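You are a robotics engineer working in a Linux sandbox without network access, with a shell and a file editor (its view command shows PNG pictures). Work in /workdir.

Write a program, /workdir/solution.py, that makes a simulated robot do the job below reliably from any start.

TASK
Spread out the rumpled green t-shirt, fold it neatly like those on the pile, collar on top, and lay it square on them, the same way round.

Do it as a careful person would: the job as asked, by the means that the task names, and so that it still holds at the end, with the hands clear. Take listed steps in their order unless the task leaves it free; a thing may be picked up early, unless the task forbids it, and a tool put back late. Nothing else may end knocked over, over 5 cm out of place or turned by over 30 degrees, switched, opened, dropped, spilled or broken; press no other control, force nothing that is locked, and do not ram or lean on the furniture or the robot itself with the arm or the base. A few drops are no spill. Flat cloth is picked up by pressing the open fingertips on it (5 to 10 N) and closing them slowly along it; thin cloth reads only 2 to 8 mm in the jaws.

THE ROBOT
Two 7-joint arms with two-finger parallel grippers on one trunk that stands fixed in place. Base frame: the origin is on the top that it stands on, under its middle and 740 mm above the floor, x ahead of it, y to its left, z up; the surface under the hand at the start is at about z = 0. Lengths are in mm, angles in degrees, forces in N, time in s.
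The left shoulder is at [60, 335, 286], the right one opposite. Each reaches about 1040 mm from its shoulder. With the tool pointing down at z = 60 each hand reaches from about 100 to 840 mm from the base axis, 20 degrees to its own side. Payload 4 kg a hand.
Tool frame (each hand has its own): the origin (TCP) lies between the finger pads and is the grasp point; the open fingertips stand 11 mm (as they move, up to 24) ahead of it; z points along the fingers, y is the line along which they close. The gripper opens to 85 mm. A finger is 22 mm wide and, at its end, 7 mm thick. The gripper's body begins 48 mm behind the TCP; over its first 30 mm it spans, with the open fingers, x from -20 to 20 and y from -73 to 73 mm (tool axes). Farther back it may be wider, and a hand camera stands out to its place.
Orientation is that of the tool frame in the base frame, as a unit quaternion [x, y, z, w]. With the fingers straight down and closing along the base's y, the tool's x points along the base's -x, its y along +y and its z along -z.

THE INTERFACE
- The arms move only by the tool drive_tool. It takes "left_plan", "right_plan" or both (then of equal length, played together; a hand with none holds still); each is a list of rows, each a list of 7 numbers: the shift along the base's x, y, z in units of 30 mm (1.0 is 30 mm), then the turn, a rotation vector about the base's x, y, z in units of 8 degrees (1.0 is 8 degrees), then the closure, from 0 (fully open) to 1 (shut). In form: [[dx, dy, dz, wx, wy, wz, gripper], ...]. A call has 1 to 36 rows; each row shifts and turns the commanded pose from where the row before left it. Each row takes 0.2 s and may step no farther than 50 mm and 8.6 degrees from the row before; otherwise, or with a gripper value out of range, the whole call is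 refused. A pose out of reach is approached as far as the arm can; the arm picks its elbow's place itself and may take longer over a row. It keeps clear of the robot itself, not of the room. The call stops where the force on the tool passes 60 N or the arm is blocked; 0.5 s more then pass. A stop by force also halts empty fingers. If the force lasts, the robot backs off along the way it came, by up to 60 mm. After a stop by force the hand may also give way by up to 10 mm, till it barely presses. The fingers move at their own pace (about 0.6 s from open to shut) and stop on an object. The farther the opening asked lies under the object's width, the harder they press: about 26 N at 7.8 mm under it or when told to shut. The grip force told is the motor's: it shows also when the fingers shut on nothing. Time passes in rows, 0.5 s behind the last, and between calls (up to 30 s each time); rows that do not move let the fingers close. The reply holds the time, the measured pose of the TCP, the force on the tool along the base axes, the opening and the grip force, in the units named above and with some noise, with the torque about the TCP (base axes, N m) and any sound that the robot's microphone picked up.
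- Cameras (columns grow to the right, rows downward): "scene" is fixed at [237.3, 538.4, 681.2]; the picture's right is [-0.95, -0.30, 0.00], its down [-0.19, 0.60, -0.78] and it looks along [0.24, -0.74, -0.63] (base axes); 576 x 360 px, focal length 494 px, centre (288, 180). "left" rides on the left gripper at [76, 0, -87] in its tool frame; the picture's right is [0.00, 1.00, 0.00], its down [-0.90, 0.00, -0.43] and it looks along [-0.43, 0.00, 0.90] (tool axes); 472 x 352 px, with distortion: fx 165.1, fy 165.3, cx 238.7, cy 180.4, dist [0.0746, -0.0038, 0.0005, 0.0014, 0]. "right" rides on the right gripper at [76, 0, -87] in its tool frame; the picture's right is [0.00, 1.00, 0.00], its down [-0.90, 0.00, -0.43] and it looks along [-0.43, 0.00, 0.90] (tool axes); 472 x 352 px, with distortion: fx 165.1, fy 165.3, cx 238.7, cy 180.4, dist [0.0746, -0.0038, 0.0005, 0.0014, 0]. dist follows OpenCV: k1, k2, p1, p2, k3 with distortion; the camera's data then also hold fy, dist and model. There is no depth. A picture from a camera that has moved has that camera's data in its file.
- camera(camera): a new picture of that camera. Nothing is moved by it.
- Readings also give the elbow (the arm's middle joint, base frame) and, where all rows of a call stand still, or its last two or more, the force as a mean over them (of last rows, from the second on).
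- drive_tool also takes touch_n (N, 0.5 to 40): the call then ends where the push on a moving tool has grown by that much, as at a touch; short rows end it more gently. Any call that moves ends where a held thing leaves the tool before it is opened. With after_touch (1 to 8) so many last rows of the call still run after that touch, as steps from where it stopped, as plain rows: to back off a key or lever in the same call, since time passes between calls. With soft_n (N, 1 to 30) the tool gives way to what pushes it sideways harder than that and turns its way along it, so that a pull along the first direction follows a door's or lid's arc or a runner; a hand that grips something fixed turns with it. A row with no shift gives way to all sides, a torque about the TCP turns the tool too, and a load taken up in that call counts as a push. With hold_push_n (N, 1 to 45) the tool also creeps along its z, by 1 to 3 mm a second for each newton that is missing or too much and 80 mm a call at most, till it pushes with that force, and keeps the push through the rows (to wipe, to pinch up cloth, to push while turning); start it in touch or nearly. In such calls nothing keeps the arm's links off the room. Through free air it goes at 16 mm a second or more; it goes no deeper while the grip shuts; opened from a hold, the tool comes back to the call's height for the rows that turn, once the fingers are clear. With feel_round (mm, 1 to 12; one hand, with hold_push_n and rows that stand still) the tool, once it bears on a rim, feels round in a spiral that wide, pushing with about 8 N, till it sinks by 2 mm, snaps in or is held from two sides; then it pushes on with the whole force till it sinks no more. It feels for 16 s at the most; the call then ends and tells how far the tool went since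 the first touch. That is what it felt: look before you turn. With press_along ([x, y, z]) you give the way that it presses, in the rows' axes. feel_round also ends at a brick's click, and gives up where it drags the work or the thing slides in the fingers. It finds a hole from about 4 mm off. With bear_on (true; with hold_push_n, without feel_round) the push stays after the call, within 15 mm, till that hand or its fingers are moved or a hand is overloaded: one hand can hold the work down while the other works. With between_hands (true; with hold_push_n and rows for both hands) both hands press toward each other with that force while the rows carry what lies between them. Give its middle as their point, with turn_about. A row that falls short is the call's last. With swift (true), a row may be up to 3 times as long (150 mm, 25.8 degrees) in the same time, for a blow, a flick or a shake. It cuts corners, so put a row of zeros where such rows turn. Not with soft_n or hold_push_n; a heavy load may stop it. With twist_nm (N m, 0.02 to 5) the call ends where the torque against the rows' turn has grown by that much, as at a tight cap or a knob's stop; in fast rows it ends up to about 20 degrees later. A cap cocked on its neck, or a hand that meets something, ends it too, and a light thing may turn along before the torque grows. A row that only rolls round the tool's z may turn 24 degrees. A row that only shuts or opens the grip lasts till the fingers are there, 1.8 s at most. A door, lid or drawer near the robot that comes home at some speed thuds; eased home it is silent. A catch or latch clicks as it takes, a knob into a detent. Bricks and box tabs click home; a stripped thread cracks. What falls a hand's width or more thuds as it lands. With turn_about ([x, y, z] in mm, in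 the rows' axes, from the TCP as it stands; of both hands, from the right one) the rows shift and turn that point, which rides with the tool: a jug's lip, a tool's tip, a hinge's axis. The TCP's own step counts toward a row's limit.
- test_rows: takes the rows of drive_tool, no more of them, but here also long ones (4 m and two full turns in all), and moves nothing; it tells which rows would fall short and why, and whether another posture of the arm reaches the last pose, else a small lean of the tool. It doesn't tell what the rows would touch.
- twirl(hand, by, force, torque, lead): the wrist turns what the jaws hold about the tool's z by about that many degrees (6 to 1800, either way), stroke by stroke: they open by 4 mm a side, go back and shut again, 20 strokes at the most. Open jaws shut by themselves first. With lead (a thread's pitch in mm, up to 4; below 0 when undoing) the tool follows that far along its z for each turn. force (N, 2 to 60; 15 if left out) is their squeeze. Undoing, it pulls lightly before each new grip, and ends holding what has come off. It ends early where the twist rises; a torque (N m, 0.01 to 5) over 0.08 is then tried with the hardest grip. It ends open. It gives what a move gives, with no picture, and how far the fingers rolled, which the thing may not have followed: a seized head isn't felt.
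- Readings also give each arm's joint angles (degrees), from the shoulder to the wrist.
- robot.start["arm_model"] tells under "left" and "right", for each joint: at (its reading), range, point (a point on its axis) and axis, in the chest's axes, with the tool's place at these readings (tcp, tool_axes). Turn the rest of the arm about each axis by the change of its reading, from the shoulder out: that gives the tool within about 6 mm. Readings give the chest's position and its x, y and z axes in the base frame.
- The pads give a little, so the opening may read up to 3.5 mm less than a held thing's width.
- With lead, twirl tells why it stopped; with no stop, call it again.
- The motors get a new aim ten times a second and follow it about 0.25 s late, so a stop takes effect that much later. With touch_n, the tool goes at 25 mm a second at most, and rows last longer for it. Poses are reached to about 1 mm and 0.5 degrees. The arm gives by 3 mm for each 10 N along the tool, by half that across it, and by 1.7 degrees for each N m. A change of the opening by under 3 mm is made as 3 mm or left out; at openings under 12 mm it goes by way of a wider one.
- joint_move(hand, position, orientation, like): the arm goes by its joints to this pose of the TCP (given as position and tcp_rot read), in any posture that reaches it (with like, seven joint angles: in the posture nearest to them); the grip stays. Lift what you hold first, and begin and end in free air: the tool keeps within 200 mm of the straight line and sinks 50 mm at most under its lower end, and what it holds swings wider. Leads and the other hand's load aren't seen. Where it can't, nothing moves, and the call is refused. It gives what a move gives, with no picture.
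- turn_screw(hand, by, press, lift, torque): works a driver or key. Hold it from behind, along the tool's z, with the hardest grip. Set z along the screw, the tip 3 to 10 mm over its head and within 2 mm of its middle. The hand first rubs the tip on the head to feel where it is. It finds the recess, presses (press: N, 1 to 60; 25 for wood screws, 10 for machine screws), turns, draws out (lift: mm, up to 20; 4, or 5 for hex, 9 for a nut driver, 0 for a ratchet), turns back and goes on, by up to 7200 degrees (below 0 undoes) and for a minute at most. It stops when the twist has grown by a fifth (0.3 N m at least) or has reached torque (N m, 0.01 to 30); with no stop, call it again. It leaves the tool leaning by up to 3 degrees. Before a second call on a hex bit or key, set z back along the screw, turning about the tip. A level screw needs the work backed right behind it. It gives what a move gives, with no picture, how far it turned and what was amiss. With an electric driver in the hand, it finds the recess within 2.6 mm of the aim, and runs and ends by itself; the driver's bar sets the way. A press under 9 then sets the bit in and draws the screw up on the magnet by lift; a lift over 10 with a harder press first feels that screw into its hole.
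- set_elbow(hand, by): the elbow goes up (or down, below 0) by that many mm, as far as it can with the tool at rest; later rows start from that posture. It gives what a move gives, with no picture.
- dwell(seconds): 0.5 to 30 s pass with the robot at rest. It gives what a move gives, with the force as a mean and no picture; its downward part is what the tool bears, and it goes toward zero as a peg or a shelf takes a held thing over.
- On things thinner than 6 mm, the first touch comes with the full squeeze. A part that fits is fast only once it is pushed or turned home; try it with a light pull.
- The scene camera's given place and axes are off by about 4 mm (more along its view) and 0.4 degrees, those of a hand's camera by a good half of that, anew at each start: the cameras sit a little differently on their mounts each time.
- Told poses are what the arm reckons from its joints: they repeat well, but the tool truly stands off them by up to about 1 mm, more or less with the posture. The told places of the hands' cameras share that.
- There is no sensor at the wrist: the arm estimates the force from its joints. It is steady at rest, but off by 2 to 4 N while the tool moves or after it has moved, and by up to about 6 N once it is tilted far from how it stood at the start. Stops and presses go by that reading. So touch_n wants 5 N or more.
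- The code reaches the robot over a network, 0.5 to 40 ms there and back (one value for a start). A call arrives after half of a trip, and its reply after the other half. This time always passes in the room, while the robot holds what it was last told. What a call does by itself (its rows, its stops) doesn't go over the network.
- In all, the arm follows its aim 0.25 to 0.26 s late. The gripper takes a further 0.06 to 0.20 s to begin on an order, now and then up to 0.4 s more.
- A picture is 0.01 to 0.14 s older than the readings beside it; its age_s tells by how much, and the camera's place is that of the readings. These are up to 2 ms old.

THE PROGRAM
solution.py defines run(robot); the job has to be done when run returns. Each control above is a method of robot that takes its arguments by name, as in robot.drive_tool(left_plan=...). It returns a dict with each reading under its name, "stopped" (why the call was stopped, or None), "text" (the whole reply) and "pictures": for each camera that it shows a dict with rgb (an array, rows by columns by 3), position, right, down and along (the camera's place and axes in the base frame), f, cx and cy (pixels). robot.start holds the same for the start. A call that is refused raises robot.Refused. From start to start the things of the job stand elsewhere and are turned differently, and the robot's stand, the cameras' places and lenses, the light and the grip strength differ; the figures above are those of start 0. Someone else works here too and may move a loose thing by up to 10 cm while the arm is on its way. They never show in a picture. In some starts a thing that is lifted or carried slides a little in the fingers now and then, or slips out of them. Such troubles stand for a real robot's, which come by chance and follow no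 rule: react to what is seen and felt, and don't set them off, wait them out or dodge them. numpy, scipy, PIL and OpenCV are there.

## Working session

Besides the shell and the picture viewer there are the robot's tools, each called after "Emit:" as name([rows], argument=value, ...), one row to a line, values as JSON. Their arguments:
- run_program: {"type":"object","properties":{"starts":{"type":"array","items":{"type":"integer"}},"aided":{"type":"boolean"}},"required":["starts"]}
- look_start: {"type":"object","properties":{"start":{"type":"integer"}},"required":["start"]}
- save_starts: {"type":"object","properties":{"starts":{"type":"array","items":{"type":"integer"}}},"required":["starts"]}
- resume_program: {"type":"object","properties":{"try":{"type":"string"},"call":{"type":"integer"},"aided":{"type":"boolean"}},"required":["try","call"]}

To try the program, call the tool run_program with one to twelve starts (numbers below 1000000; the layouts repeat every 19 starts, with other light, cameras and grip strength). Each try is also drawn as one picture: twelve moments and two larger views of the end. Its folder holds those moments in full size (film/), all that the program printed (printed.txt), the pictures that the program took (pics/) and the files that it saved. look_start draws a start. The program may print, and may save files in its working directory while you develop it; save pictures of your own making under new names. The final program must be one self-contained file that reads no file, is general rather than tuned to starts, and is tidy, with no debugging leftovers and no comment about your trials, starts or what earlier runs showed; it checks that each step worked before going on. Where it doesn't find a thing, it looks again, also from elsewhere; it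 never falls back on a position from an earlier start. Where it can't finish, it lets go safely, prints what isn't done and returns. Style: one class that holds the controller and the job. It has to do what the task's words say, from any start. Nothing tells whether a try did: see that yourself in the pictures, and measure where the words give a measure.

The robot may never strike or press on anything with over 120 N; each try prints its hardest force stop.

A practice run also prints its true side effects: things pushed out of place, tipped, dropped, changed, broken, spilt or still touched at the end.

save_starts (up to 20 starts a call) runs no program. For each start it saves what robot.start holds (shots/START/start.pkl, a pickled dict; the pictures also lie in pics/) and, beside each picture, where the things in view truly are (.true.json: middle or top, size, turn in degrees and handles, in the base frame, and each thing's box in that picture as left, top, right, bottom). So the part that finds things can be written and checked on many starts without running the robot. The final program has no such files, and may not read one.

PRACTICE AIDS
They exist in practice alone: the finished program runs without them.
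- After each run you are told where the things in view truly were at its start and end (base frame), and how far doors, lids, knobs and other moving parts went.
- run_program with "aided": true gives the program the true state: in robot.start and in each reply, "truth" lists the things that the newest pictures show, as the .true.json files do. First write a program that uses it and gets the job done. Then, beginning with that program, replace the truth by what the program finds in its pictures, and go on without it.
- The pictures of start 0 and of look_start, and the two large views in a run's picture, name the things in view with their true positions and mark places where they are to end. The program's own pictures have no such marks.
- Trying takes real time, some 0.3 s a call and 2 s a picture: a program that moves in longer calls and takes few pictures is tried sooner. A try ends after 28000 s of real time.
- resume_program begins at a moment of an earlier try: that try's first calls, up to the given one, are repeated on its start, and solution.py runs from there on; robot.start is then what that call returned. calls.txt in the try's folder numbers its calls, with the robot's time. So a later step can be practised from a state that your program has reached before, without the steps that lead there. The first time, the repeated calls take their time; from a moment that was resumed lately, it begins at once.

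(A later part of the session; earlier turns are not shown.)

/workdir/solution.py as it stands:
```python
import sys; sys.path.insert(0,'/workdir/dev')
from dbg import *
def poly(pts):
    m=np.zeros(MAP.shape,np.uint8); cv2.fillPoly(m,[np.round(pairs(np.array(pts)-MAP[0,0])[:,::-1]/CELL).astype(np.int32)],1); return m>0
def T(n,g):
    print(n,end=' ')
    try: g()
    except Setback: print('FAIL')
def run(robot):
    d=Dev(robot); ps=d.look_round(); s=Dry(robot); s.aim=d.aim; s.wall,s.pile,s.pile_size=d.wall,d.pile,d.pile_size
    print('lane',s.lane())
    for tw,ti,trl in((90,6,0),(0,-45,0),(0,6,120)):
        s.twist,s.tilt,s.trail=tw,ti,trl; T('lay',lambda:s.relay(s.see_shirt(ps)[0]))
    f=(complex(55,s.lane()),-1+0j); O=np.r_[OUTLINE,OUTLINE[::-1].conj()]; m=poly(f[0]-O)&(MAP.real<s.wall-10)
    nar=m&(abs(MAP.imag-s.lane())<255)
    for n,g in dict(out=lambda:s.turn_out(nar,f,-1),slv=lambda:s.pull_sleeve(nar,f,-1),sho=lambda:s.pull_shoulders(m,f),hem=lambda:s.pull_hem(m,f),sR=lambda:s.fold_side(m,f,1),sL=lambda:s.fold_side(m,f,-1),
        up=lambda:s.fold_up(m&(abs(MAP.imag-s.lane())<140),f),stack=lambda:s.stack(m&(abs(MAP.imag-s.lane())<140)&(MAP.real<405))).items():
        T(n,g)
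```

Emit:
run_program(starts=[3,4,18], aided=true)

```text
start 3: the program ran to its end; ended at 8 s after 20 calls; force stops 0; side effects: none; picture: runs/012_start3/film.png
truly, at the start (base frame, mm): green t-shirt middle [306.0, -22.0, 9.0], its own corners (two of the hem, then the upper outer ends) [[229.0, -146.0, 10.0], [388.0, -112.0, 38.0], [363.0, -299.0, 1.0], [209.0, -42.0, 7.0]], the middle of its top edge [525.0, 50.0, 2.0], 39% lying open; folded green t-shirt middle [345.0, -541.0, 29.0], turned -89.0 degrees; folded green t-shirt middle [363.0, -548.0, 9.0], turned -91.0 degrees
truly, at the end (base frame, mm): green t-shirt middle [306.0, -22.0, 9.0], its own corners (two of the hem, then the upper outer ends) [[229.0, -146.0, 10.0], [388.0, -112.0, 38.0], [363.0, -299.0, 1.0], [209.0, -42.0, 7.0]], the middle of its top edge [525.0, 50.0, 2.0], 39% lying open
lane 0.0
lay ok [202, -127]; lay ok [202, -127]; lay ok [202, -127]; out ok [180]; slv ok [90]; sho ok [180, -180]; hem ok [180, -180]; sR ok [-180, 145]; sL ok [180, -145]; up ok [180, -180]; stack 
  BAD ('l', '9/9', 'the arm would meet the other arm', [[163, -439, 78, 0, 39, 91], [167, -639, 78, 0, -4, -88]]) 
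  BAD ('l', '10/10', 'the arm would meet the other arm', [[163, -439, 78, 0, 39, 91], [167, -639, 78, 0, -4, -268]]) 
  BAD ('l', '11/11', 'the arm would meet the other arm', [[163, -439, 78, 0, 39, 271], [167, -639, 78, 0, -4, -88]]) 
  BAD ('l', '11/11', 'the arm would meet the other arm', [[163, -439, 78, 0, 39, 271], [167, -639, 78, 0, -4, -268]]) FAIL

start 4: the program ran to its end; ended at 7 s after 17 calls; force stops 0; side effects: none; picture: runs/012_start4/film.png
truly, at the start (base frame, mm): green t-shirt middle [353.0, 100.0, 9.0], its own corners (two of the hem, then the upper outer ends) [[284.0, -29.0, 10.0], [441.0, 16.0, 38.0], [427.0, -173.0, 1.0], [257.0, 73.0, 7.0]], the middle of its top edge [567.0, 186.0, 2.0], 39% lying open; folded green t-shirt middle [395.0, -391.0, 29.0], turned -89.0 degrees; folded green t-shirt middle [413.0, -398.0, 9.0], turned -91.0 degrees
truly, at the end (base frame, mm): green t-shirt middle [353.0, 100.0, 9.0], its own corners (two of the hem, then the upper outer ends) [[284.0, -29.0, 10.0], [441.0, 16.0, 38.0], [427.0, -173.0, 1.0], [257.0, 73.0, 7.0]], the middle of its top edge [567.0, 186.0, 2.0], 39% lying open
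lane 95.0
lay ok [206, -124]; lay ok [206, -124]; lay ok [206, -124]; out ok [180]; slv ok [90]; sho ok [180, -180]; hem ok [180, -180]; sR ok [-180, 145]; sL ok [180, -145]; up ok [180, -180]; stack ok [89, -90];

start 18: the program ran to its end; ended at 8 s after 20 calls; force stops 0; side effects: none; picture: runs/012_start18/film.png
truly, at the start (base frame, mm): green t-shirt middle [426.0, -6.0, 9.0], its own corners (two of the hem, then the upper outer ends) [[315.0, -102.0, 10.0], [477.0, -117.0, 38.0], [397.0, -288.0, 1.0], [326.0, 4.0, 7.0]], the middle of its top edge [656.0, -3.0, 2.0], 39% lying open; folded green t-shirt middle [395.0, -541.0, 29.0], turned -89.0 degrees; folded green t-shirt middle [413.0, -548.0, 9.0], turned -91.0 degrees
truly, at the end (base frame, mm): green t-shirt middle [426.0, -6.0, 9.0], its own corners (two of the hem, then the upper outer ends) [[315.0, -102.0, 10.0], [477.0, -117.0, 38.0], [397.0, -288.0, 1.0], [326.0, 4.0, 7.0]], the middle of its top edge [656.0, -3.0, 2.0], 39% lying open
lane 0.0
lay ok [184, -144]; lay ok [184, -144]; lay ok [184, -144]; out ok [180]; slv ok [90]; sho ok [180, -180]; hem ok [180, -180]; sR ok [-180, 145]; sL ok [180, -145]; up ok [180, -180]; stack 
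  BAD ('r', '6/9', 'joint 1 at its end (1 is at the ', [[575, -439, 447, -26, 66, 91], [579, -639, 447, -15, 4, -88]]) 
  BAD ('r', '7/10', 'joint 1 at its end (1 is at the ', [[575, -439, 447, -26, 66, 91], [579, -639, 447, -15, 4, -268]]) 
  BAD ('l', '11/11', 'the arm would meet the other arm', [[215, -446, 78, 0, 39, 271], [219, -646, 78, 0, -4, -88]]) 
  BAD ('r', '8/11', 'joint 1 at its end (1 is at the ', [[575, -439, 447, -26, 66, 271], [579, -639, 447, -15, 4, -268]]) FAIL
```

```bash
cd /workdir; ls dev runs; wc -l dev/*.py solution.py
```

```text
dev:
__pycache__
a.png
core.py
dbg.py
ex.py
lib.py
mo.py
ov0.png
ov1.png
ov2.png
ov3.png
pv.py
t.py
v.py

runs:
002_start0
003_start0
004_start0
004_start11
004_start12
004_start18
005_start0
005_start1
005_start10
005_start12
005_start2
005_start3
005_start4
005_start5
005_start6
005_start7
005_start8
005_start9
006_start0
007_start0
007_start114
007_start133
007_start19
007_start38
007_start57
007_start76
007_start95
008_start0
008_start114
008_start133
008_start19
008_start38
008_start57
008_start76
008_start95
009_start0
009_start1
009_start11
009_start12
009_start16
009_start2
009_start3
009_start4
009_start5
009_start6
009_start7
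009_start9
010_start0
010_start1
010_start11
010_start12
010_start16
010_start2
010_start3
010_start4
010_start5
010_start6
010_start7
010_start9
011_start3
011_start4
012_start18
012_start3
012_start4
  673 dev/core.py
   45 dev/dbg.py
   66 dev/ex.py
  101 dev/lib.py
   96 dev/mo.py
   37 dev/pv.py
    2 dev/t.py
   41 dev/v.py
   18 solution.py
 1079 total
```

```bash
cd /workdir; sed -n 1,420p dev/core.py
```

```text
"""Spreads a rumpled t-shirt, folds it like those on the pile and lays it on them.

Points on the table are complex numbers x + iy (mm, base frame). A frame is a pair
(origin, axis); in a shirt's frame the origin lies between the collar points, the real
part runs from the hem toward the collar and the imaginary part across the body.
A hand's pose is [x, y, z, lean x, lean y, yaw, opening].
"""
import itertools
import re

import cv2
import numpy as np
from scipy import ndimage
from scipy.spatial import cKDTree
from scipy.spatial.transform import Rotation

HANDS = ('left', 'right')
SIDE = {'left': 1, 'right': -1}
SHOULDER = {'left': 60 + 335j, 'right': 60 - 335j}
POST = -10 + 0j
SHOULDER_Z, UPPER_ARM, FOREARM, WRIST = 286, 420, 314, 310
DOWN = Rotation.from_quat([0, 1, 0, 0])
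KEEP = np.nan
PILE_Z = 28.0

CELL = 2.0
MAP_X, MAP_Y = np.arange(-20, 860, CELL), np.arange(-860, 680, CELL)
MAP = MAP_X[:, None] + 1j * MAP_Y
FINGERS = np.array([(0, 270), (126, 234), (165, 198), (191, 198), (191, 235), (174, 281),
                    (308, 281), (291, 235), (291, 197), (317, 197), (356, 234), (472, 270),
                    (472, 352), (0, 352)])

# Half the outline of a flat t-shirt, from the middle of the collar to that of the hem,
# and how telling each stretch of it is.
OUTLINE = np.array([-27, -21 + 40j, 74j, -18 + 85j, -66 + 205j, -170 + 368j, -299 + 284j,
                    -276 + 228j, -700 + 238j, -700])
TELLING = (3, 3, 3, 1.5, 1.2, 1.2, 1.5, 0.4, 0.3)


class Setback(Exception):
    """A step did not work out."""


def heading(degrees):
    return np.exp(1j * np.radians(degrees))


def bearing(vector):
    return np.degrees(np.angle(vector))


def unit(vector):
    return vector / np.maximum(np.abs(vector), 1e-9)


def pairs(points):
    return np.stack([np.real(points), np.imag(points)], -1)


def attitude(pose):
    lean = Rotation.from_rotvec([-pose[4], pose[3], 0], degrees=True)
    return lean * Rotation.from_euler('z', pose[5], degrees=True) * DOWN


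class ShirtFolder:
    def __init__(self, robot):
        self.robot = robot
        self.reading = robot.start
        self.aim = {}
        for hand in HANDS:
            self.take_over(hand)
        self.wall = 680.0
        self.pile = None
        self.pile_size = None

    # ------------------------------------------------------------------ moving

    def take_over(self, hand):
        """Makes the measured pose the one from which the next move starts."""
        turn = Rotation.from_quat(self.reading[hand + '_tcp_rot'])
        up = -turn.apply([0, 0, 1])
        lean = np.degrees(np.arccos(np.clip(up[2], -1, 1))) * unit(complex(*up[:2]))
        pose = np.array([*self.reading[hand + '_position'], lean.real, lean.imag, 0, 0])
        yaw = (attitude(pose).inv() * turn).as_rotvec(degrees=True)[2] * -1
        if hand in self.aim:
            near, pose[6] = self.aim[hand][5:]
        else:
            roll = 165 - self.reading[hand + '_joint angles'][6]
            near = bearing(complex(*pose[:2]) - SHOULDER[hand]) + SIDE[hand] * roll
            width = self.reading[hand + '_width']
            pose[6] = min(width, 85) if width > 12 else 0
        pose[5] = yaw + 360 * round((near - yaw) / 360)
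        self.aim[hand] = pose

    def pose(self, hand, spot, z, yaw, wish=0, level=False, width=KEEP):
        """A pose at a point, with the lean nearest to the wish that the arm takes at ease.

        With level, both fingertips stay at one height.
        """
        steps = np.arange(-80, 81, 2.5)
        leans = steps[abs(steps) <= 50] if level else (steps[:, None] + 1j * steps).ravel()
        leans = leans * heading(yaw)
        tilt = np.radians(abs(leans))
        up = np.c_[pairs(unit(leans) * np.sin(tilt)), np.cos(tilt)]
        wrist = spot + WRIST * unit(leans) * np.sin(tilt)
        arm = np.c_[pairs(wrist - SHOULDER[hand]), z + WRIST * np.cos(tilt) - SHOULDER_Z]
        reach = np.linalg.norm(arm, axis=1)
        line = arm / reach[:, None]
        rise = [0, 0, 1] - line * line[:, 2:]
        rise /= np.linalg.norm(rise, axis=1)[:, None] + 1e-9
        foot = (UPPER_ARM ** 2 - FOREARM ** 2 + reach ** 2) / (2 * reach)
        height = np.sqrt(np.maximum(UPPER_ARM ** 2 - foot ** 2, 0))
        forearm = line * foot[:, None] + rise * height[:, None] - arm
        cosine = np.sum(forearm * up, 1) / np.linalg.norm(forearm, axis=1)
        under = -76 * (heading(yaw) * np.conj(unit(leans))).real
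        camera = (spot - 76 * heading(yaw)
                  + unit(leans) * (87 * np.sin(tilt) - under * (1 - np.cos(tilt))))
        strains = (270 - abs(wrist - SHOULDER[hand]),
                   reach - 695,
                   5 * (np.degrees(np.arccos(np.clip(cosine, -1, 1))) - 103),
                   190 - abs(wrist - POST),
                   2 * (wrist.real + 85 - self.wall),
                   3 * (camera.real + 50 - self.wall),
                   3 * (66 - z - 87 * np.cos(tilt) + under * np.sin(tilt)),
                   20 * (abs(leans) - 80))
        lean = leans[np.argmin(abs(leans - wish) + 2 * np.maximum(strains, 0).sum(0))]
        return np.array([*pairs(spot), z, *pairs(lean), yaw, width])

    def drive(self, **arguments):
        self.reading = self.robot.drive_tool(**arguments)
        return self.reading['stopped']

    def tracks(self, way, step, turn):
        """The poses, row by row, through waypoints: dicts of poses by hand, empty to pause."""
        tracks = {hand: [self.aim[hand]] for hand in HANDS if any(hand in w for w in way)}
        for waypoint in way:
            changes = {hand: np.nan_to_num(waypoint.get(hand, KEEP) - track[-1])
                       for hand, track in tracks.items()}
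            count = 1
            for change in changes.values():
                count = max(count, np.linalg.norm(change[:3]) / step,
                            (np.linalg.norm(change[3:5]) + abs(change[5])) / turn)
            count = int(np.ceil(count))
            for hand, track in tracks.items():
                start = track[-1]
                track += [start + changes[hand] * (i + 1) / count for i in range(count)]
        return tracks

    @staticmethod
    def plans(tracks):
        return {hand + '_plan': [
            np.r_[(b[:3] - a[:3]) / 30,
                  (attitude(b) * attitude(a).inv()).as_rotvec(degrees=True) / 8,
                  np.clip(1 - b[6] / 85, 0, 1)].tolist() for a, b in zip(track, track[1:])]
            for hand, track in tracks.items()}

    def feasible(self, way):
        try:
            reply = self.robot.test_rows(**self.plans(self.tracks(way, 2000, 100)))
        except self.robot.Refused:
            return False
        return 'fall short' not in reply['text']

    def move(self, *way, step=45.0):
        tracks = self.tracks(way, step, 8.2)
        done, rows = 0, len(next(iter(tracks.values()))) - 1
        while done < rows:
            done += self.follow({hand: track[done:done + 37] for hand, track in tracks.items()})

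    def follow(self, tracks):
        """Plays one call's worth of rows and returns how many of them are done."""
        trouble = self.drive(**self.plans(tracks))
        held = [hand for hand, track in tracks.items() if track[0][6] == 0]
        if trouble and 'left the tool' in trouble and all(map(self.holds, held)):
            row = int(re.search(r'row (\d+)', trouble)[1])
            for hand, track in tracks.items():
                self.aim[hand] = track[row]
                self.take_over(hand)
            self.move({hand: track[row] for hand, track in tracks.items()})
            return row
        for hand, track in tracks.items():
            self.aim[hand] = track[-1]
            off = np.linalg.norm(track[-1][:3] - self.reading[hand + '_position'])
            turn = attitude(track[-1]).inv() * Rotation.from_quat(self.reading[hand + '_tcp_rot'])
            if not trouble and (off > 15 or turn.magnitude() > 0.12):
                trouble = f'the {hand} hand fell short of {track[-1][:6].round()}'
        if trouble:
            for hand in tracks:
                self.take_over(hand)
            raise Setback(trouble)
        return len(track) - 1

    def spot(self, hand):
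        return complex(*self.aim[hand][:2])

    @staticmethod
    def altered(z=KEEP, width=KEEP):
        return np.array([KEEP, KEEP, z, KEEP, KEEP, KEEP, width])

    def rehearse(self, grips, route, width, start):
        """Finds a way round for each hand with which the arms can follow a whole route.

        A grip is (spot, direction of the pleat, wished lean); a stop of the route gives each
        hand (spot, z, turn since the grip, wished lean). Returns the waypoints: over the grips,
        on them, and those of the route.
        """
        choices = []
        for hand, (spot, pleat, _) in grips.items():
            turns = [0] + [stop[hand][2] for stop in route]
            middle = (np.clip(bearing(spot - SHOULDER[hand]), -45, 45) + SIDE[hand] * 160
                      - (min(turns) + max(turns)) / 2)
            yaws = bearing(pleat) + 180 * np.arange(-3, 4)
            choices.append(yaws[np.argsort(abs(yaws - middle))[:2]])
        for choice in itertools.product(*choices):
            yaws = dict(zip(grips, choice))
            down = {hand: self.pose(hand, spot, start, yaws[hand], wish, True, width)
                    for hand, (spot, _, wish) in grips.items()}
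            way = [{hand: pose + [0, 0, 85, 0, 0, 0, 0] for hand, pose in down.items()}, down]
            way += [{hand: self.pose(hand, spot, z, yaws[hand] + turn, wish)
                     for hand, (spot, z, turn, wish) in stop.items()} for stop in route]
            if self.feasible(way):
                return way
        raise Setback('the arms cannot follow the route')

    def pinch(self, above, down, push=9.0):
        """Pinches up cloth, and tries again with a hand that got none."""
        self.move(above, down)
        for _ in range(3):
            self.squeeze(down, push)
            down = {hand: pose + [0, 0, 0, 0, 0, 0, 6] for hand, pose in down.items()
                    if not self.holds(hand, 1.4)}
            if not down:
                return
            self.move({hand: self.altered(z=pose[2]) for hand, pose in down.items()}, down)
        raise Setback('the fingers get no cloth')

    def carry(self, grips, route, width=40.0, start=40.0, step=30.0, push=9.0):
        """Pinches up cloth, takes it along a route and lets it go."""
        way = self.rehearse(grips, route, width, start)
        self.pinch(*way[:2], push)
        self.move(*way[2:], step=step)
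        self.check_hold(grips)
        self.release(grips)

    def squeeze(self, hands, push):
        plans = {}
        for hand in hands:
            closure = 1 - self.aim[hand][6] / 85
            closures = [closure] * 4 + np.linspace(closure, 1, 5).tolist() + [1]
            plans[hand + '_plan'] = [[0] * 6 + [value] for value in closures]
        stopped = self.drive(**plans, hold_push_n=push, press_along=[0, 0, -1])
        for hand in hands:
            self.aim[hand][[2, 6]] = self.reading[hand + '_position'][2] - 2, 0
        if stopped:
            raise Setback(stopped)

    def holds(self, hand, least=0.9):
        return self.aim[hand][6] == 0 and least < self.reading[hand + '_width'] < 25

    def release(self, hands=HANDS, width=36.0):
        self.move({hand: self.altered(width=width) for hand in hands}, {},
                  {hand: self.altered(z=self.aim[hand][2] + 100) for hand in hands})

    # ------------------------------------------------------------------ seeing

    @staticmethod
    def pixels(picture, spots, z):
        ray = np.dstack([spots.real, spots.imag, np.full(spots.shape, z)]) - picture['position']
        depth = np.maximum(ray @ picture['along'], 1e-3)
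        x, y = ray @ picture['right'] / depth, ray @ picture['down'] / depth
        k1, k2, p1, p2, k3 = picture['dist']
        r2 = np.minimum(x * x + y * y, 4)
        radial = 1 + r2 * (k1 + r2 * (k2 + r2 * k3))
        u = picture['f'] * (x * radial + 2 * p1 * x * y + p2 * (r2 + 2 * x * x)) + picture['cx']
        v = picture['fy'] * (y * radial + p1 * (r2 + 2 * y * y) + 2 * p2 * x * y) + picture['cy']
        return (np.where(r2 < 4, u, -9).astype(np.float32),
                np.where(r2 < 4, v, -9).astype(np.float32))

    def chart(self, pictures, z=4.0):
        """Maps of green cloth, bare wood and pale things, each cell from its nearest camera."""
        nearest = np.full(MAP.shape, np.inf)
        green, wood, pale = (np.zeros(MAP.shape, bool) for _ in range(3))
        for picture in pictures:
            u, v = self.pixels(picture, MAP, z)
            free = np.ones(picture['rgb'].shape[:2], np.uint8)
            cv2.fillPoly(free, [FINGERS], 0)
            seen = cv2.remap(free, u, v, cv2.INTER_NEAREST) > 0
            rgb = cv2.remap(picture['rgb'].astype(np.float32), u, v, cv2.INTER_LINEAR)
            r, g, b = cv2.split(cv2.GaussianBlur(rgb, (0, 0), 0.8) + 1)
            greenness, warmth = (g - r) / (g + r), (r - b) / (r + b)
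            table = seen & (MAP.real > 100) & (MAP.real < 650)
            bare = table & (warmth > np.percentile(warmth[table], 85))
            bright = np.median(g[bare])
            greenness -= np.median(greenness[bare])
            warmth -= np.median(warmth[bare])
            distance = np.where(seen, abs(MAP - complex(*picture['position'][:2])), np.inf)
            better = distance < nearest
            nearest[better] = distance[better]
            green[better] = ((greenness > 0.125) & (g > 0.15 * bright))[better]
            wood[better] = ((greenness < 0.125) & (warmth > -0.12))[better]
            pale[better] = ((greenness < 0.125) & (warmth < -0.12) & (r > 0.7 * bright))[better]
        return green, wood, pale, np.isfinite(nearest)

    @staticmethod
    def blobs(green):
        """The large patches of cloth, with the print filled in, the largest first."""
        labels, _ = ndimage.label(ndimage.binary_opening(green, iterations=2))
        areas = np.bincount(labels.ravel())[1:] * CELL ** 2
        return [ndimage.binary_fill_holes(labels == i + 1)
                for i in np.argsort(-areas) if areas[i] > 15000]

    @staticmethod
    def border(mask):
        """Points round a patch, anticlockwise and about 5 mm apart, with outward normals."""
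        contours, _ = cv2.findContours(mask.astype(np.uint8), cv2.RETR_EXTERNAL,
                                       cv2.CHAIN_APPROX_NONE)
        cells = max(contours, key=len)[:, 0]
        points = ndimage.gaussian_filter1d(pairs(MAP[cells[:, 1], cells[:, 0]]), 1.5, 0,
                                           mode='wrap') @ [1, 1j]
        if np.sum((np.conj(points) * np.roll(points, -1)).imag) < 0:
            points = points[::-1]
        normals = -1j * unit(np.roll(points, -3) - np.roll(points, 3))
        return (points + normals * CELL / 2)[::2], normals[::2]

    @staticmethod
    def pattern():
        """Points along the outline of a flat t-shirt, their normals and their weights."""
        half = [(a + (b - a) * t, -1j * unit(b - a), weight)
                for a, b, weight in zip(OUTLINE, OUTLINE[1:], TELLING)
                for t in np.arange(3, abs(b - a), 6) / abs(b - a)]
        points, normals, weights = (np.array(column) for column in zip(*half))
        return (np.r_[points, points.conj()], np.r_[normals, normals.conj()],
                np.r_[weights, weights])

    def match(self, border, frame, slack):
        """For each point of the pattern its nearest border point, and whether they agree."""
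        points, normals, _ = self.pattern()
        distance, index = cKDTree(pairs(border[0])).query(pairs(frame[0] + frame[1] * points))
        facing = (border[1][index] * np.conj(frame[1] * normals)).real
        return index, (distance < slack) & (facing > 0.85)

    def fit_shirt(self, border, turns):
        """The frame in which a flat t-shirt agrees best with the border, and that agreement."""
        points, normals, weights = self.pattern()
        guesses = []
        for axis in heading(turns):
            seen, own = np.nonzero((border[1][:, None] * np.conj(axis * normals)).real > 0.95)
            origins = border[0][seen] - axis * points[own]
            votes, xs, ys = np.histogram2d(origins.real, origins.imag, 200, [(-1000, 1400)] * 2,
                                           weights=weights[own])
            votes = ndimage.gaussian_filter(votes, 0.7)
            i, j = np.unravel_index(votes.argmax(), votes.shape)
            guesses.append((votes[i, j], complex(xs[i] + 6, ys[j] + 6), axis))
        fits = []
        for _, origin, axis in sorted(guesses, key=lambda guess: -guess[0])[:12]:
            for slack in (25, 18, 14, 10, 10):
                index, agree = self.match(border, (origin, axis), slack)
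                arm, normal = axis * points[agree], axis * normals[agree]
                gap = ((border[0][index[agree]] - origin - arm) * normal.conj()).real
                slopes = np.c_[pairs(normal), (1j * arm * normal.conj()).real / 200]
                weighted = slopes.T * weights[agree]
                dx, dy, turn = np.linalg.solve(weighted @ slopes + np.eye(3), weighted @ gap)
                origin, axis = origin + complex(dx, dy), axis * np.exp(1j * turn / 200)
            agree = self.match(border, (origin, axis), 8)[1]
            fits.append((weights[agree].sum() / weights.sum(), (origin, axis)))
        return max(fits, key=lambda fit: fit[0])

    def photograph(self, hands=HANDS):
        return [self.robot.camera(camera=hand)['pictures'][hand] for hand in hands]

    def look_from(self, spots, z=450.0):
        self.move({hand: np.array([*pairs(spot), z, -4, 0, 90 * SIDE[hand], 85])
                   for hand, spot in spots.items()})
        return self.photograph(spots)

    def survey(self, y=55.0):
        x = (self.wall + 45) / 2
        return self.look_from({hand: complex(x, y + 190 * SIDE[hand]) for hand in HANDS})

    def look_round(self):
        """Finds the wall behind the table and the pile on it."""
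        pictures = self.look_from({hand: complex(380, 480 * SIDE[hand]) for hand in HANDS})
        pictures += self.survey()
        green, wood, _, _ = self.chart(pictures, 0.0)
        top = ndimage.binary_closing(green | wood, iterations=3)[:, abs(MAP_Y) < 300]
        self.wall = np.median(MAP_X[np.argmin(top | (MAP_X < 450)[:, None], axis=0)])
        green, _, pale, _ = self.chart(pictures, PILE_Z)
        piles = [mask for mask in self.blobs(green) if (mask & pale).sum() * CELL ** 2 > 2000]
        self.pile, self.pile_size, _ = max((self.box(mask) for mask in piles),
                                           key=lambda box: box[2])
        return pictures[2:]

    def box(self, mask):
        """The frame (middle, toward the collar), size and fill of a folded shirt."""
        points, normals = self.border(mask)
        _, (first, second), angle = cv2.minAreaRect(pairs(points).astype(np.float32))
        axis = heading(angle if first > second else angle + 90)
        for _ in range(3):
            own, facing = (points - points.mean()) / axis, normals / axis
            straight = [facing.imag > 0.9, facing.imag < -0.9]
            axis *= np.exp(1j * np.mean([np.polyfit(own[s].real, own[s].imag, 1)[0]
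                                         for s in straight]))
        own = points / axis
        cells = (MAP[mask] / axis).real
        if (cells > own.real.max() - 25).sum() > (cells < own.real.min() + 25).sum():
            axis, own = -axis, -own
        high = complex(own.real.max(), np.percentile(own.imag, 97))
        low = complex(np.percentile(own.real, 3), np.percentile(own.imag, 3))
        size = high - low
        fill = mask.sum() * CELL ** 2 / (np.ptp(own.real) * np.ptp(own.imag))
        return (axis * (high + low) / 2, axis), size, fill

    def off_pile(self, spots):
        """How far points lie outside the pile."""
        own = (spots - self.pile[0]) / self.pile[1]
        return np.maximum(abs(own.real) - self.pile_size.real / 2,
                          abs(own.imag) - self.pile_size.imag / 2)

    def see_shirt(self, pictures, z=4.0):
        """The mask of the loose shirt, and whether its print shows."""
```

```bash
cd /workdir; sed -n 420,680p dev/core.py
```

```text
        """The mask of the loose shirt, and whether its print shows."""
        green, _, pale, _ = self.chart(pictures, z)
        blobs = self.blobs(green & (self.off_pile(MAP) > 18))
        if not blobs:
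            raise Setback('the shirt is not in view')
        return blobs[0], (blobs[0] & pale).sum() * CELL ** 2 > 1500

    @staticmethod
    def depth(mask, spots):
        """How far inside the mask points lie; below zero outside it."""
        signed = ndimage.distance_transform_edt(mask) - ndimage.distance_transform_edt(~mask)
        cells = pairs(np.atleast_1d(spots) - MAP[0, 0]).T / CELL
        return CELL * ndimage.map_coordinates(signed, cells, order=1, mode='nearest')

    # --------------------------------------------------------------- spreading

    tries = (300, 270, 240, 205, 175, 145, 125)

    def shoulder_grip(self, mask, border, frame, side):
        """A place to hold one shoulder: (spot, outward direction, place on the flat shirt)."""
        def mirrored(point):
            return complex(point.real, side * point.imag)

        origin, axis = frame
        for across in self.tries:
            a, b = OUTLINE[4:6] if across > OUTLINE[4].imag else OUTLINE[3:5]
            along = unit(b - a)
            edge = a + along * (across - a.imag) / along.imag
            stretch = [origin + axis * mirrored(edge + along * d) for d in (-20, 0, 20)]
            own = mirrored(edge + 1j * along * 36)
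            if np.all(abs(self.depth(mask, stretch)) < 12):
                shift = self.depth(mask, stretch[1])[0] * -1j * along
                return origin + axis * (own + mirrored(shift)), axis * mirrored(along), own
        own = mirrored(-86 + 156j)
        missing = origin + axis * own
        near = abs(border[0] - border[0][np.argmin(abs(border[0] - missing))]) < 70
        crease, out = border[0][near].mean(), unit(border[1][near].mean())
        beyond = ((missing - crease) / out).real
        outward = axis * mirrored(unit(OUTLINE[4] - OUTLINE[3]))
        return (missing - out * (beyond + max(beyond - 18, 35)),
                -out * np.conj(outward / out), own)

    twist, tilt, trail = 0, 6, 0

    def lane(self):
        """The line along which the shirt is laid, so that its sleeve clears the pile."""
        return np.clip(self.pile[0].imag + self.pile_size.imag / 2 + OUTLINE[5].imag + 12, 0, 95)

    def check_hold(self, hands=HANDS):
        for hand in hands:
            if not self.holds(hand):
                raise Setback(f'the {hand} hand has lost the cloth')

    def hang_and_lay(self, grips):
        """Lifts the shirt by its shoulders and lays it down from the wall toward the robot."""
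        (left, _, own_left), (right, _, own_right) = grips.values()
        between, own = own_left - own_right, (own_left + own_right) / 2
        span = complex(between.real, abs(between.imag) - 6)
        loose = unit(span) * min(abs(left - right), abs(span))
        y = self.lane() + np.sign(between.imag) * own.imag
        high = min(own.real - OUTLINE[-1].real + 75, 700)
        far, near = self.wall - 25, 58 - own.real
        turns = {hand: bearing(1j * SIDE[hand] / grips[hand][1]) for hand in HANDS}

        def abreast(x, z, span=span, upright=1.0, twist=1.0):
            return {hand: (complex(x - side * span.real * (1 - upright) / 2, y + side * span.imag / 2),
                           z + side * span.real * upright / 2,
                           turns[hand] - (side > 0) * twist * self.twist,
                           1j * self.tilt * twist if side > 0 else -6j) for hand, side in SIDE.items()}

        route = [{hand: (spot, 90, 0, 18 * outward) for hand, (spot, outward, _) in grips.items()},
                 abreast(470, 290, loose, twist=0), abreast(470, high), abreast(far, high),
                 abreast(far, high - 55)]
        route += [abreast(far + (near - far) * part, 38 + (high - 93) * rest, span, upright, twist)
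                  for part, rest, upright, twist in ((0.33, 0.65, 1, 1), (0.68, 0.3, 0.7, 1), (1, 0, 0, 0.4))]
        route[-1]['left'] = (route[-1]['left'][0] - 1j * self.trail, *route[-1]['left'][1:])
        way = self.rehearse({hand: (spot, outward, 18 * outward)
                             for hand, (spot, outward, _) in grips.items()}, route, 40, 40)
        self.pinch(*way[:2], 8)
        self.move(*way[2:4])
        self.check_hold()
        if self.stretch((span.imag - loose.imag) / 2) < span.imag - 25:
            raise Setback('a hand has caught more than the shoulder')
        self.move(*way[4:6], {}, {}, {})
        self.check_hold()
        self.move(*way[6:], step=40)
        self.check_hold()
        self.release()

    def relay(self, mask):
        border = self.border(mask)
        _, frame = self.fit_shirt(border, np.arange(0, 360, 5))
        found = [self.shoulder_grip(mask, border, frame, side) for side in (1, -1)]
        self.hang_and_lay(dict(zip(HANDS, sorted(found, key=lambda grip: -grip[0].imag))))

    def flat_frame(self, mask):
        """The frame of a shirt that lies with its collar toward the robot."""
        xs, ys = MAP_X[mask.any(1)], MAP_Y[mask.any(0)]
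        rows = (MAP_X > xs[0] + 330) & (MAP_X < xs[-1] - 30)
        if rows.sum() * CELL < 100:
            raise Setback('the shirt does not lie at its full length')
        middles = [MAP_Y[row][[0, -1]].mean() for row in mask[rows]]
        slope = np.clip(np.polyfit(MAP_X[rows], middles, 1)[0], -0.2, 0.2)
        axis = -unit(1 + 0.6j * slope)
        origin = complex(MAP_X[rows].mean(), np.median(middles))
        own = (MAP[mask] - origin) / axis
        tops = [own.real[abs(own.imag - across) < 3].max()
                - np.interp(abs(across), OUTLINE[:6].imag, OUTLINE[:6].real)
                for across in range(-170, 171, 10) if np.any(abs(own.imag - across) < 3)]
        return origin + axis * np.percentile(tops, 65), axis

    def reach_out(self, mask, frame, side, along):
        """How far the cloth reaches to one side at a place along the shirt."""
        across = np.arange(0, 420, 2.0)
        inside = self.depth(mask, frame[0] + frame[1] * (along + 1j * side * across)) > 0
        return across[np.argmin(inside)]

    def grip_places(self, mask, frame, pleat, width=40.0, margin=7.0):
        """The places, in the frame, at which both open fingertips come down on the cloth."""
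        origin, axis = frame
        spots = MAP[mask & (MAP.real < self.wall - 45)]
        pads = [axis * pleat * complex(along, across * (width / 2 + 4))
                for along in (-9, 9) for across in (-1, 1)]
        depths = self.depth(mask, (spots[:, None] + pads).ravel()).reshape(-1, 4)
        return (spots[depths.min(1) > margin] - origin) / axis

    def stretch(self, most):
        """Draws the hands apart till the cloth is taut; returns their distance across."""
        apart = unit(self.spot('left') - self.spot('right'))
        rows = int(np.ceil(most / 5))
        if rows > 0:
            step = apart * most / rows / 30
            self.drive(touch_n=6, **{
                hand + '_plan': [[*pairs(SIDE[hand] * step).tolist(), 0, 0, 0, 0, 1]] * rows
                for hand in HANDS})
            for hand in HANDS:
                self.take_over(hand)
        return abs(self.spot('left') - self.spot('right'))

    def pull(self, frame, moves, z):
        """Drags cloth along the top; moves holds (from, to, pleat, turn) in the frame."""
        origin, axis = frame
        self.carry({hand: (origin + axis * start, axis * pleat, 0)
                    for hand, (start, _, pleat, _) in moves.items()},
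                   [{hand: (origin + axis * (start + (end - start) * part), height, turn * part, 0)
                     for hand, (start, end, _, turn) in moves.items()}
                    for part, height in ((0.05, z), (0.85, z), (1, 33))], step=25)

    def sleeve_end(self, mask, frame, side):
        places = self.grip_places(mask, frame, 1j, 40, 1)
        places = places[(places.real > -360) & (places.real < -80)]
        return places[np.argmax(side * places.imag - 0.2 * places.real)]

    def turn_out(self, mask, frame, side):
        """Rolls the shirt's side inward, which brings out what is tucked under it."""
        start = complex(-190, side * (self.reach_out(mask, frame, side, -190) - 45))
        self.pull(frame, {HANDS[side > 0]: (start, start - 150j * side, 1, 0)}, 65)

    def pull_sleeve(self, mask, frame, side):
        start, end = self.sleeve_end(mask, frame, side), complex(-185, side * 345)
        middle = ((complex(frame[0].real + 185, self.lane() + 10) - frame[0]) / frame[1]).imag
        self.pull(frame, {HANDS[side > 0]: (start, end + 1j * middle, 1j, side * 30)}, 38)

    def pull_shoulders(self, mask, frame):
        moves = {}
        room = np.clip(frame[0].real - 48, 10, 90)
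        places = self.grip_places(mask, frame, 1, 40, 5)
        for hand in HANDS:
            side = -SIDE[hand]
            line = places[abs(side * places.imag - 135) < 4]
            start = line[np.argmax(line.real)]
            moves[hand] = (start, complex(-64 + room, start.imag + 3 * side), 1, 0)
        self.pull(frame, moves, 42)

    def pull_hem(self, mask, frame):
        moves = {}
        places = self.grip_places(mask, frame, 1)
        places = places[places.real < -450]
        limit = ((self.wall - 40 - frame[0].real) / frame[1]).real
        for hand in HANDS:
            side = -SIDE[hand]
            start = places[np.argmax(side * places.imag - 0.7 * places.real)]
            moves[hand] = (start, complex(max(start.real - 15, limit), side * 206), 1, 0)
        self.pull(frame, moves, 42)

    # ----------------------------------------------------------------- folding

    def fold_side(self, mask, frame, side, loop=22):
        """Folds one side over the back, by its sleeve and its hem corner."""
        origin, axis = frame
        crease = self.pile_size.imag / 2
        near, far = ('right', 'left') if side > 0 else ('left', 'right')
        places = self.grip_places(mask, frame, 1)
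        places = places[self.off_pile(origin + axis * places) > 50]
        sleeve = places[(places.real > -260) & (places.real < -150)]
        hem = self.grip_places(mask, frame, heading(145 * side) / axis)
        own = {near: sleeve[np.argmax(side * sleeve.imag)],
               far: hem[np.argmax(side * hem.imag - 0.6 * hem.real)]}
        wishes = {near: 0, far: 40 * heading(145 * side)}

        def at(angle):
            stop = {}
            for hand in HANDS:
                radius = abs(own[hand].imag) - crease - loop / 2
                across = crease + loop / 2 + radius * np.cos(angle)
                outward = 1j * SIDE[hand] * min(angle * 25, 38 if hand == near else 15)
                stop[hand] = (origin + axis * complex(own[hand].real, side * across),
                              28 + 5 * angle + 0.7 * radius * np.sin(angle), 0,
                              wishes[hand] + outward)
            return stop

        self.carry({near: (origin + axis * own[near], axis, 0),
                    far: (origin + axis * own[far], wishes[far], wishes[far])},
                   [at(np.pi * i / 6) for i in range(1, 7)])

    def fold_up(self, mask, frame, length=345, inset=14, width=60, push=9):
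        """Folds the hem up toward the collar, holding both side creases."""
        origin, axis = frame
        cells = (MAP[mask] - origin) / axis
        end = max(np.percentile(cells.real, 0.5) + 25, ((self.wall - 42 - origin.real) / axis).real)
        across = {hand: -side * (self.reach_out(mask, frame, -side, end + 15) - inset)
                  for hand, side in SIDE.items()}
        radius = -end - length - 15
        self.carry({hand: (origin + axis * complex(end, across[hand]), axis, 25 * axis)
                    for hand in HANDS},
                   [{hand: (origin + axis * complex(end + radius * (1 - np.cos(angle)), across[hand]),
                            30 + 7 * angle + 0.7 * radius * np.sin(angle), 0,
                            30 * axis * np.cos(angle)) for hand in HANDS}
                    for angle in np.pi * np.arange(1, 9) / 8], width, 48, 35, push)

    def stack(self, mask, inset=20, width=60, across=100, push=9):
        """Lifts the packet by its fold and lays it on the pile, which turns it collar up."""
        (middle, axis), size, _ = self.box(mask)
        axis *= -np.sign(axis.real)
        centre, toward = self.pile
        length, turn = self.pile_size.real, bearing(-toward / axis)
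        fold, high = middle - axis * size.real / 2, PILE_Z + length + 70
        leans = {'left': 40j, 'right': -5j}
        stops = ((fold + axis * 40, 160), (fold + axis * 90, 320), (fold + axis * 90, high),
                 (centre + toward * (length / 2 + 15), high),
                 (centre + toward * (length / 2 + 5), high - 35),
                 (centre, PILE_Z + 32 + length / 2),
                 (centre - toward * (length / 2 - 5), PILE_Z + 50))
        way = self.rehearse(
            {hand: (fold + axis * complex(inset, -side * across), 1j * axis, leans[hand])
             for hand, side in SIDE.items()},
            [{hand: (spot + 1j * toward * side * across, z, turn, leans[hand])
              for hand, side in SIDE.items()} for spot, z in stops], width, 55)
        self.pinch(*way[:2], push)
        self.move(*way[2:6], {}, {}, {}, step=35)
        self.check_hold()
        self.move(*way[6:], step=30)
        self.check_hold()
        self.release(width=30)
```

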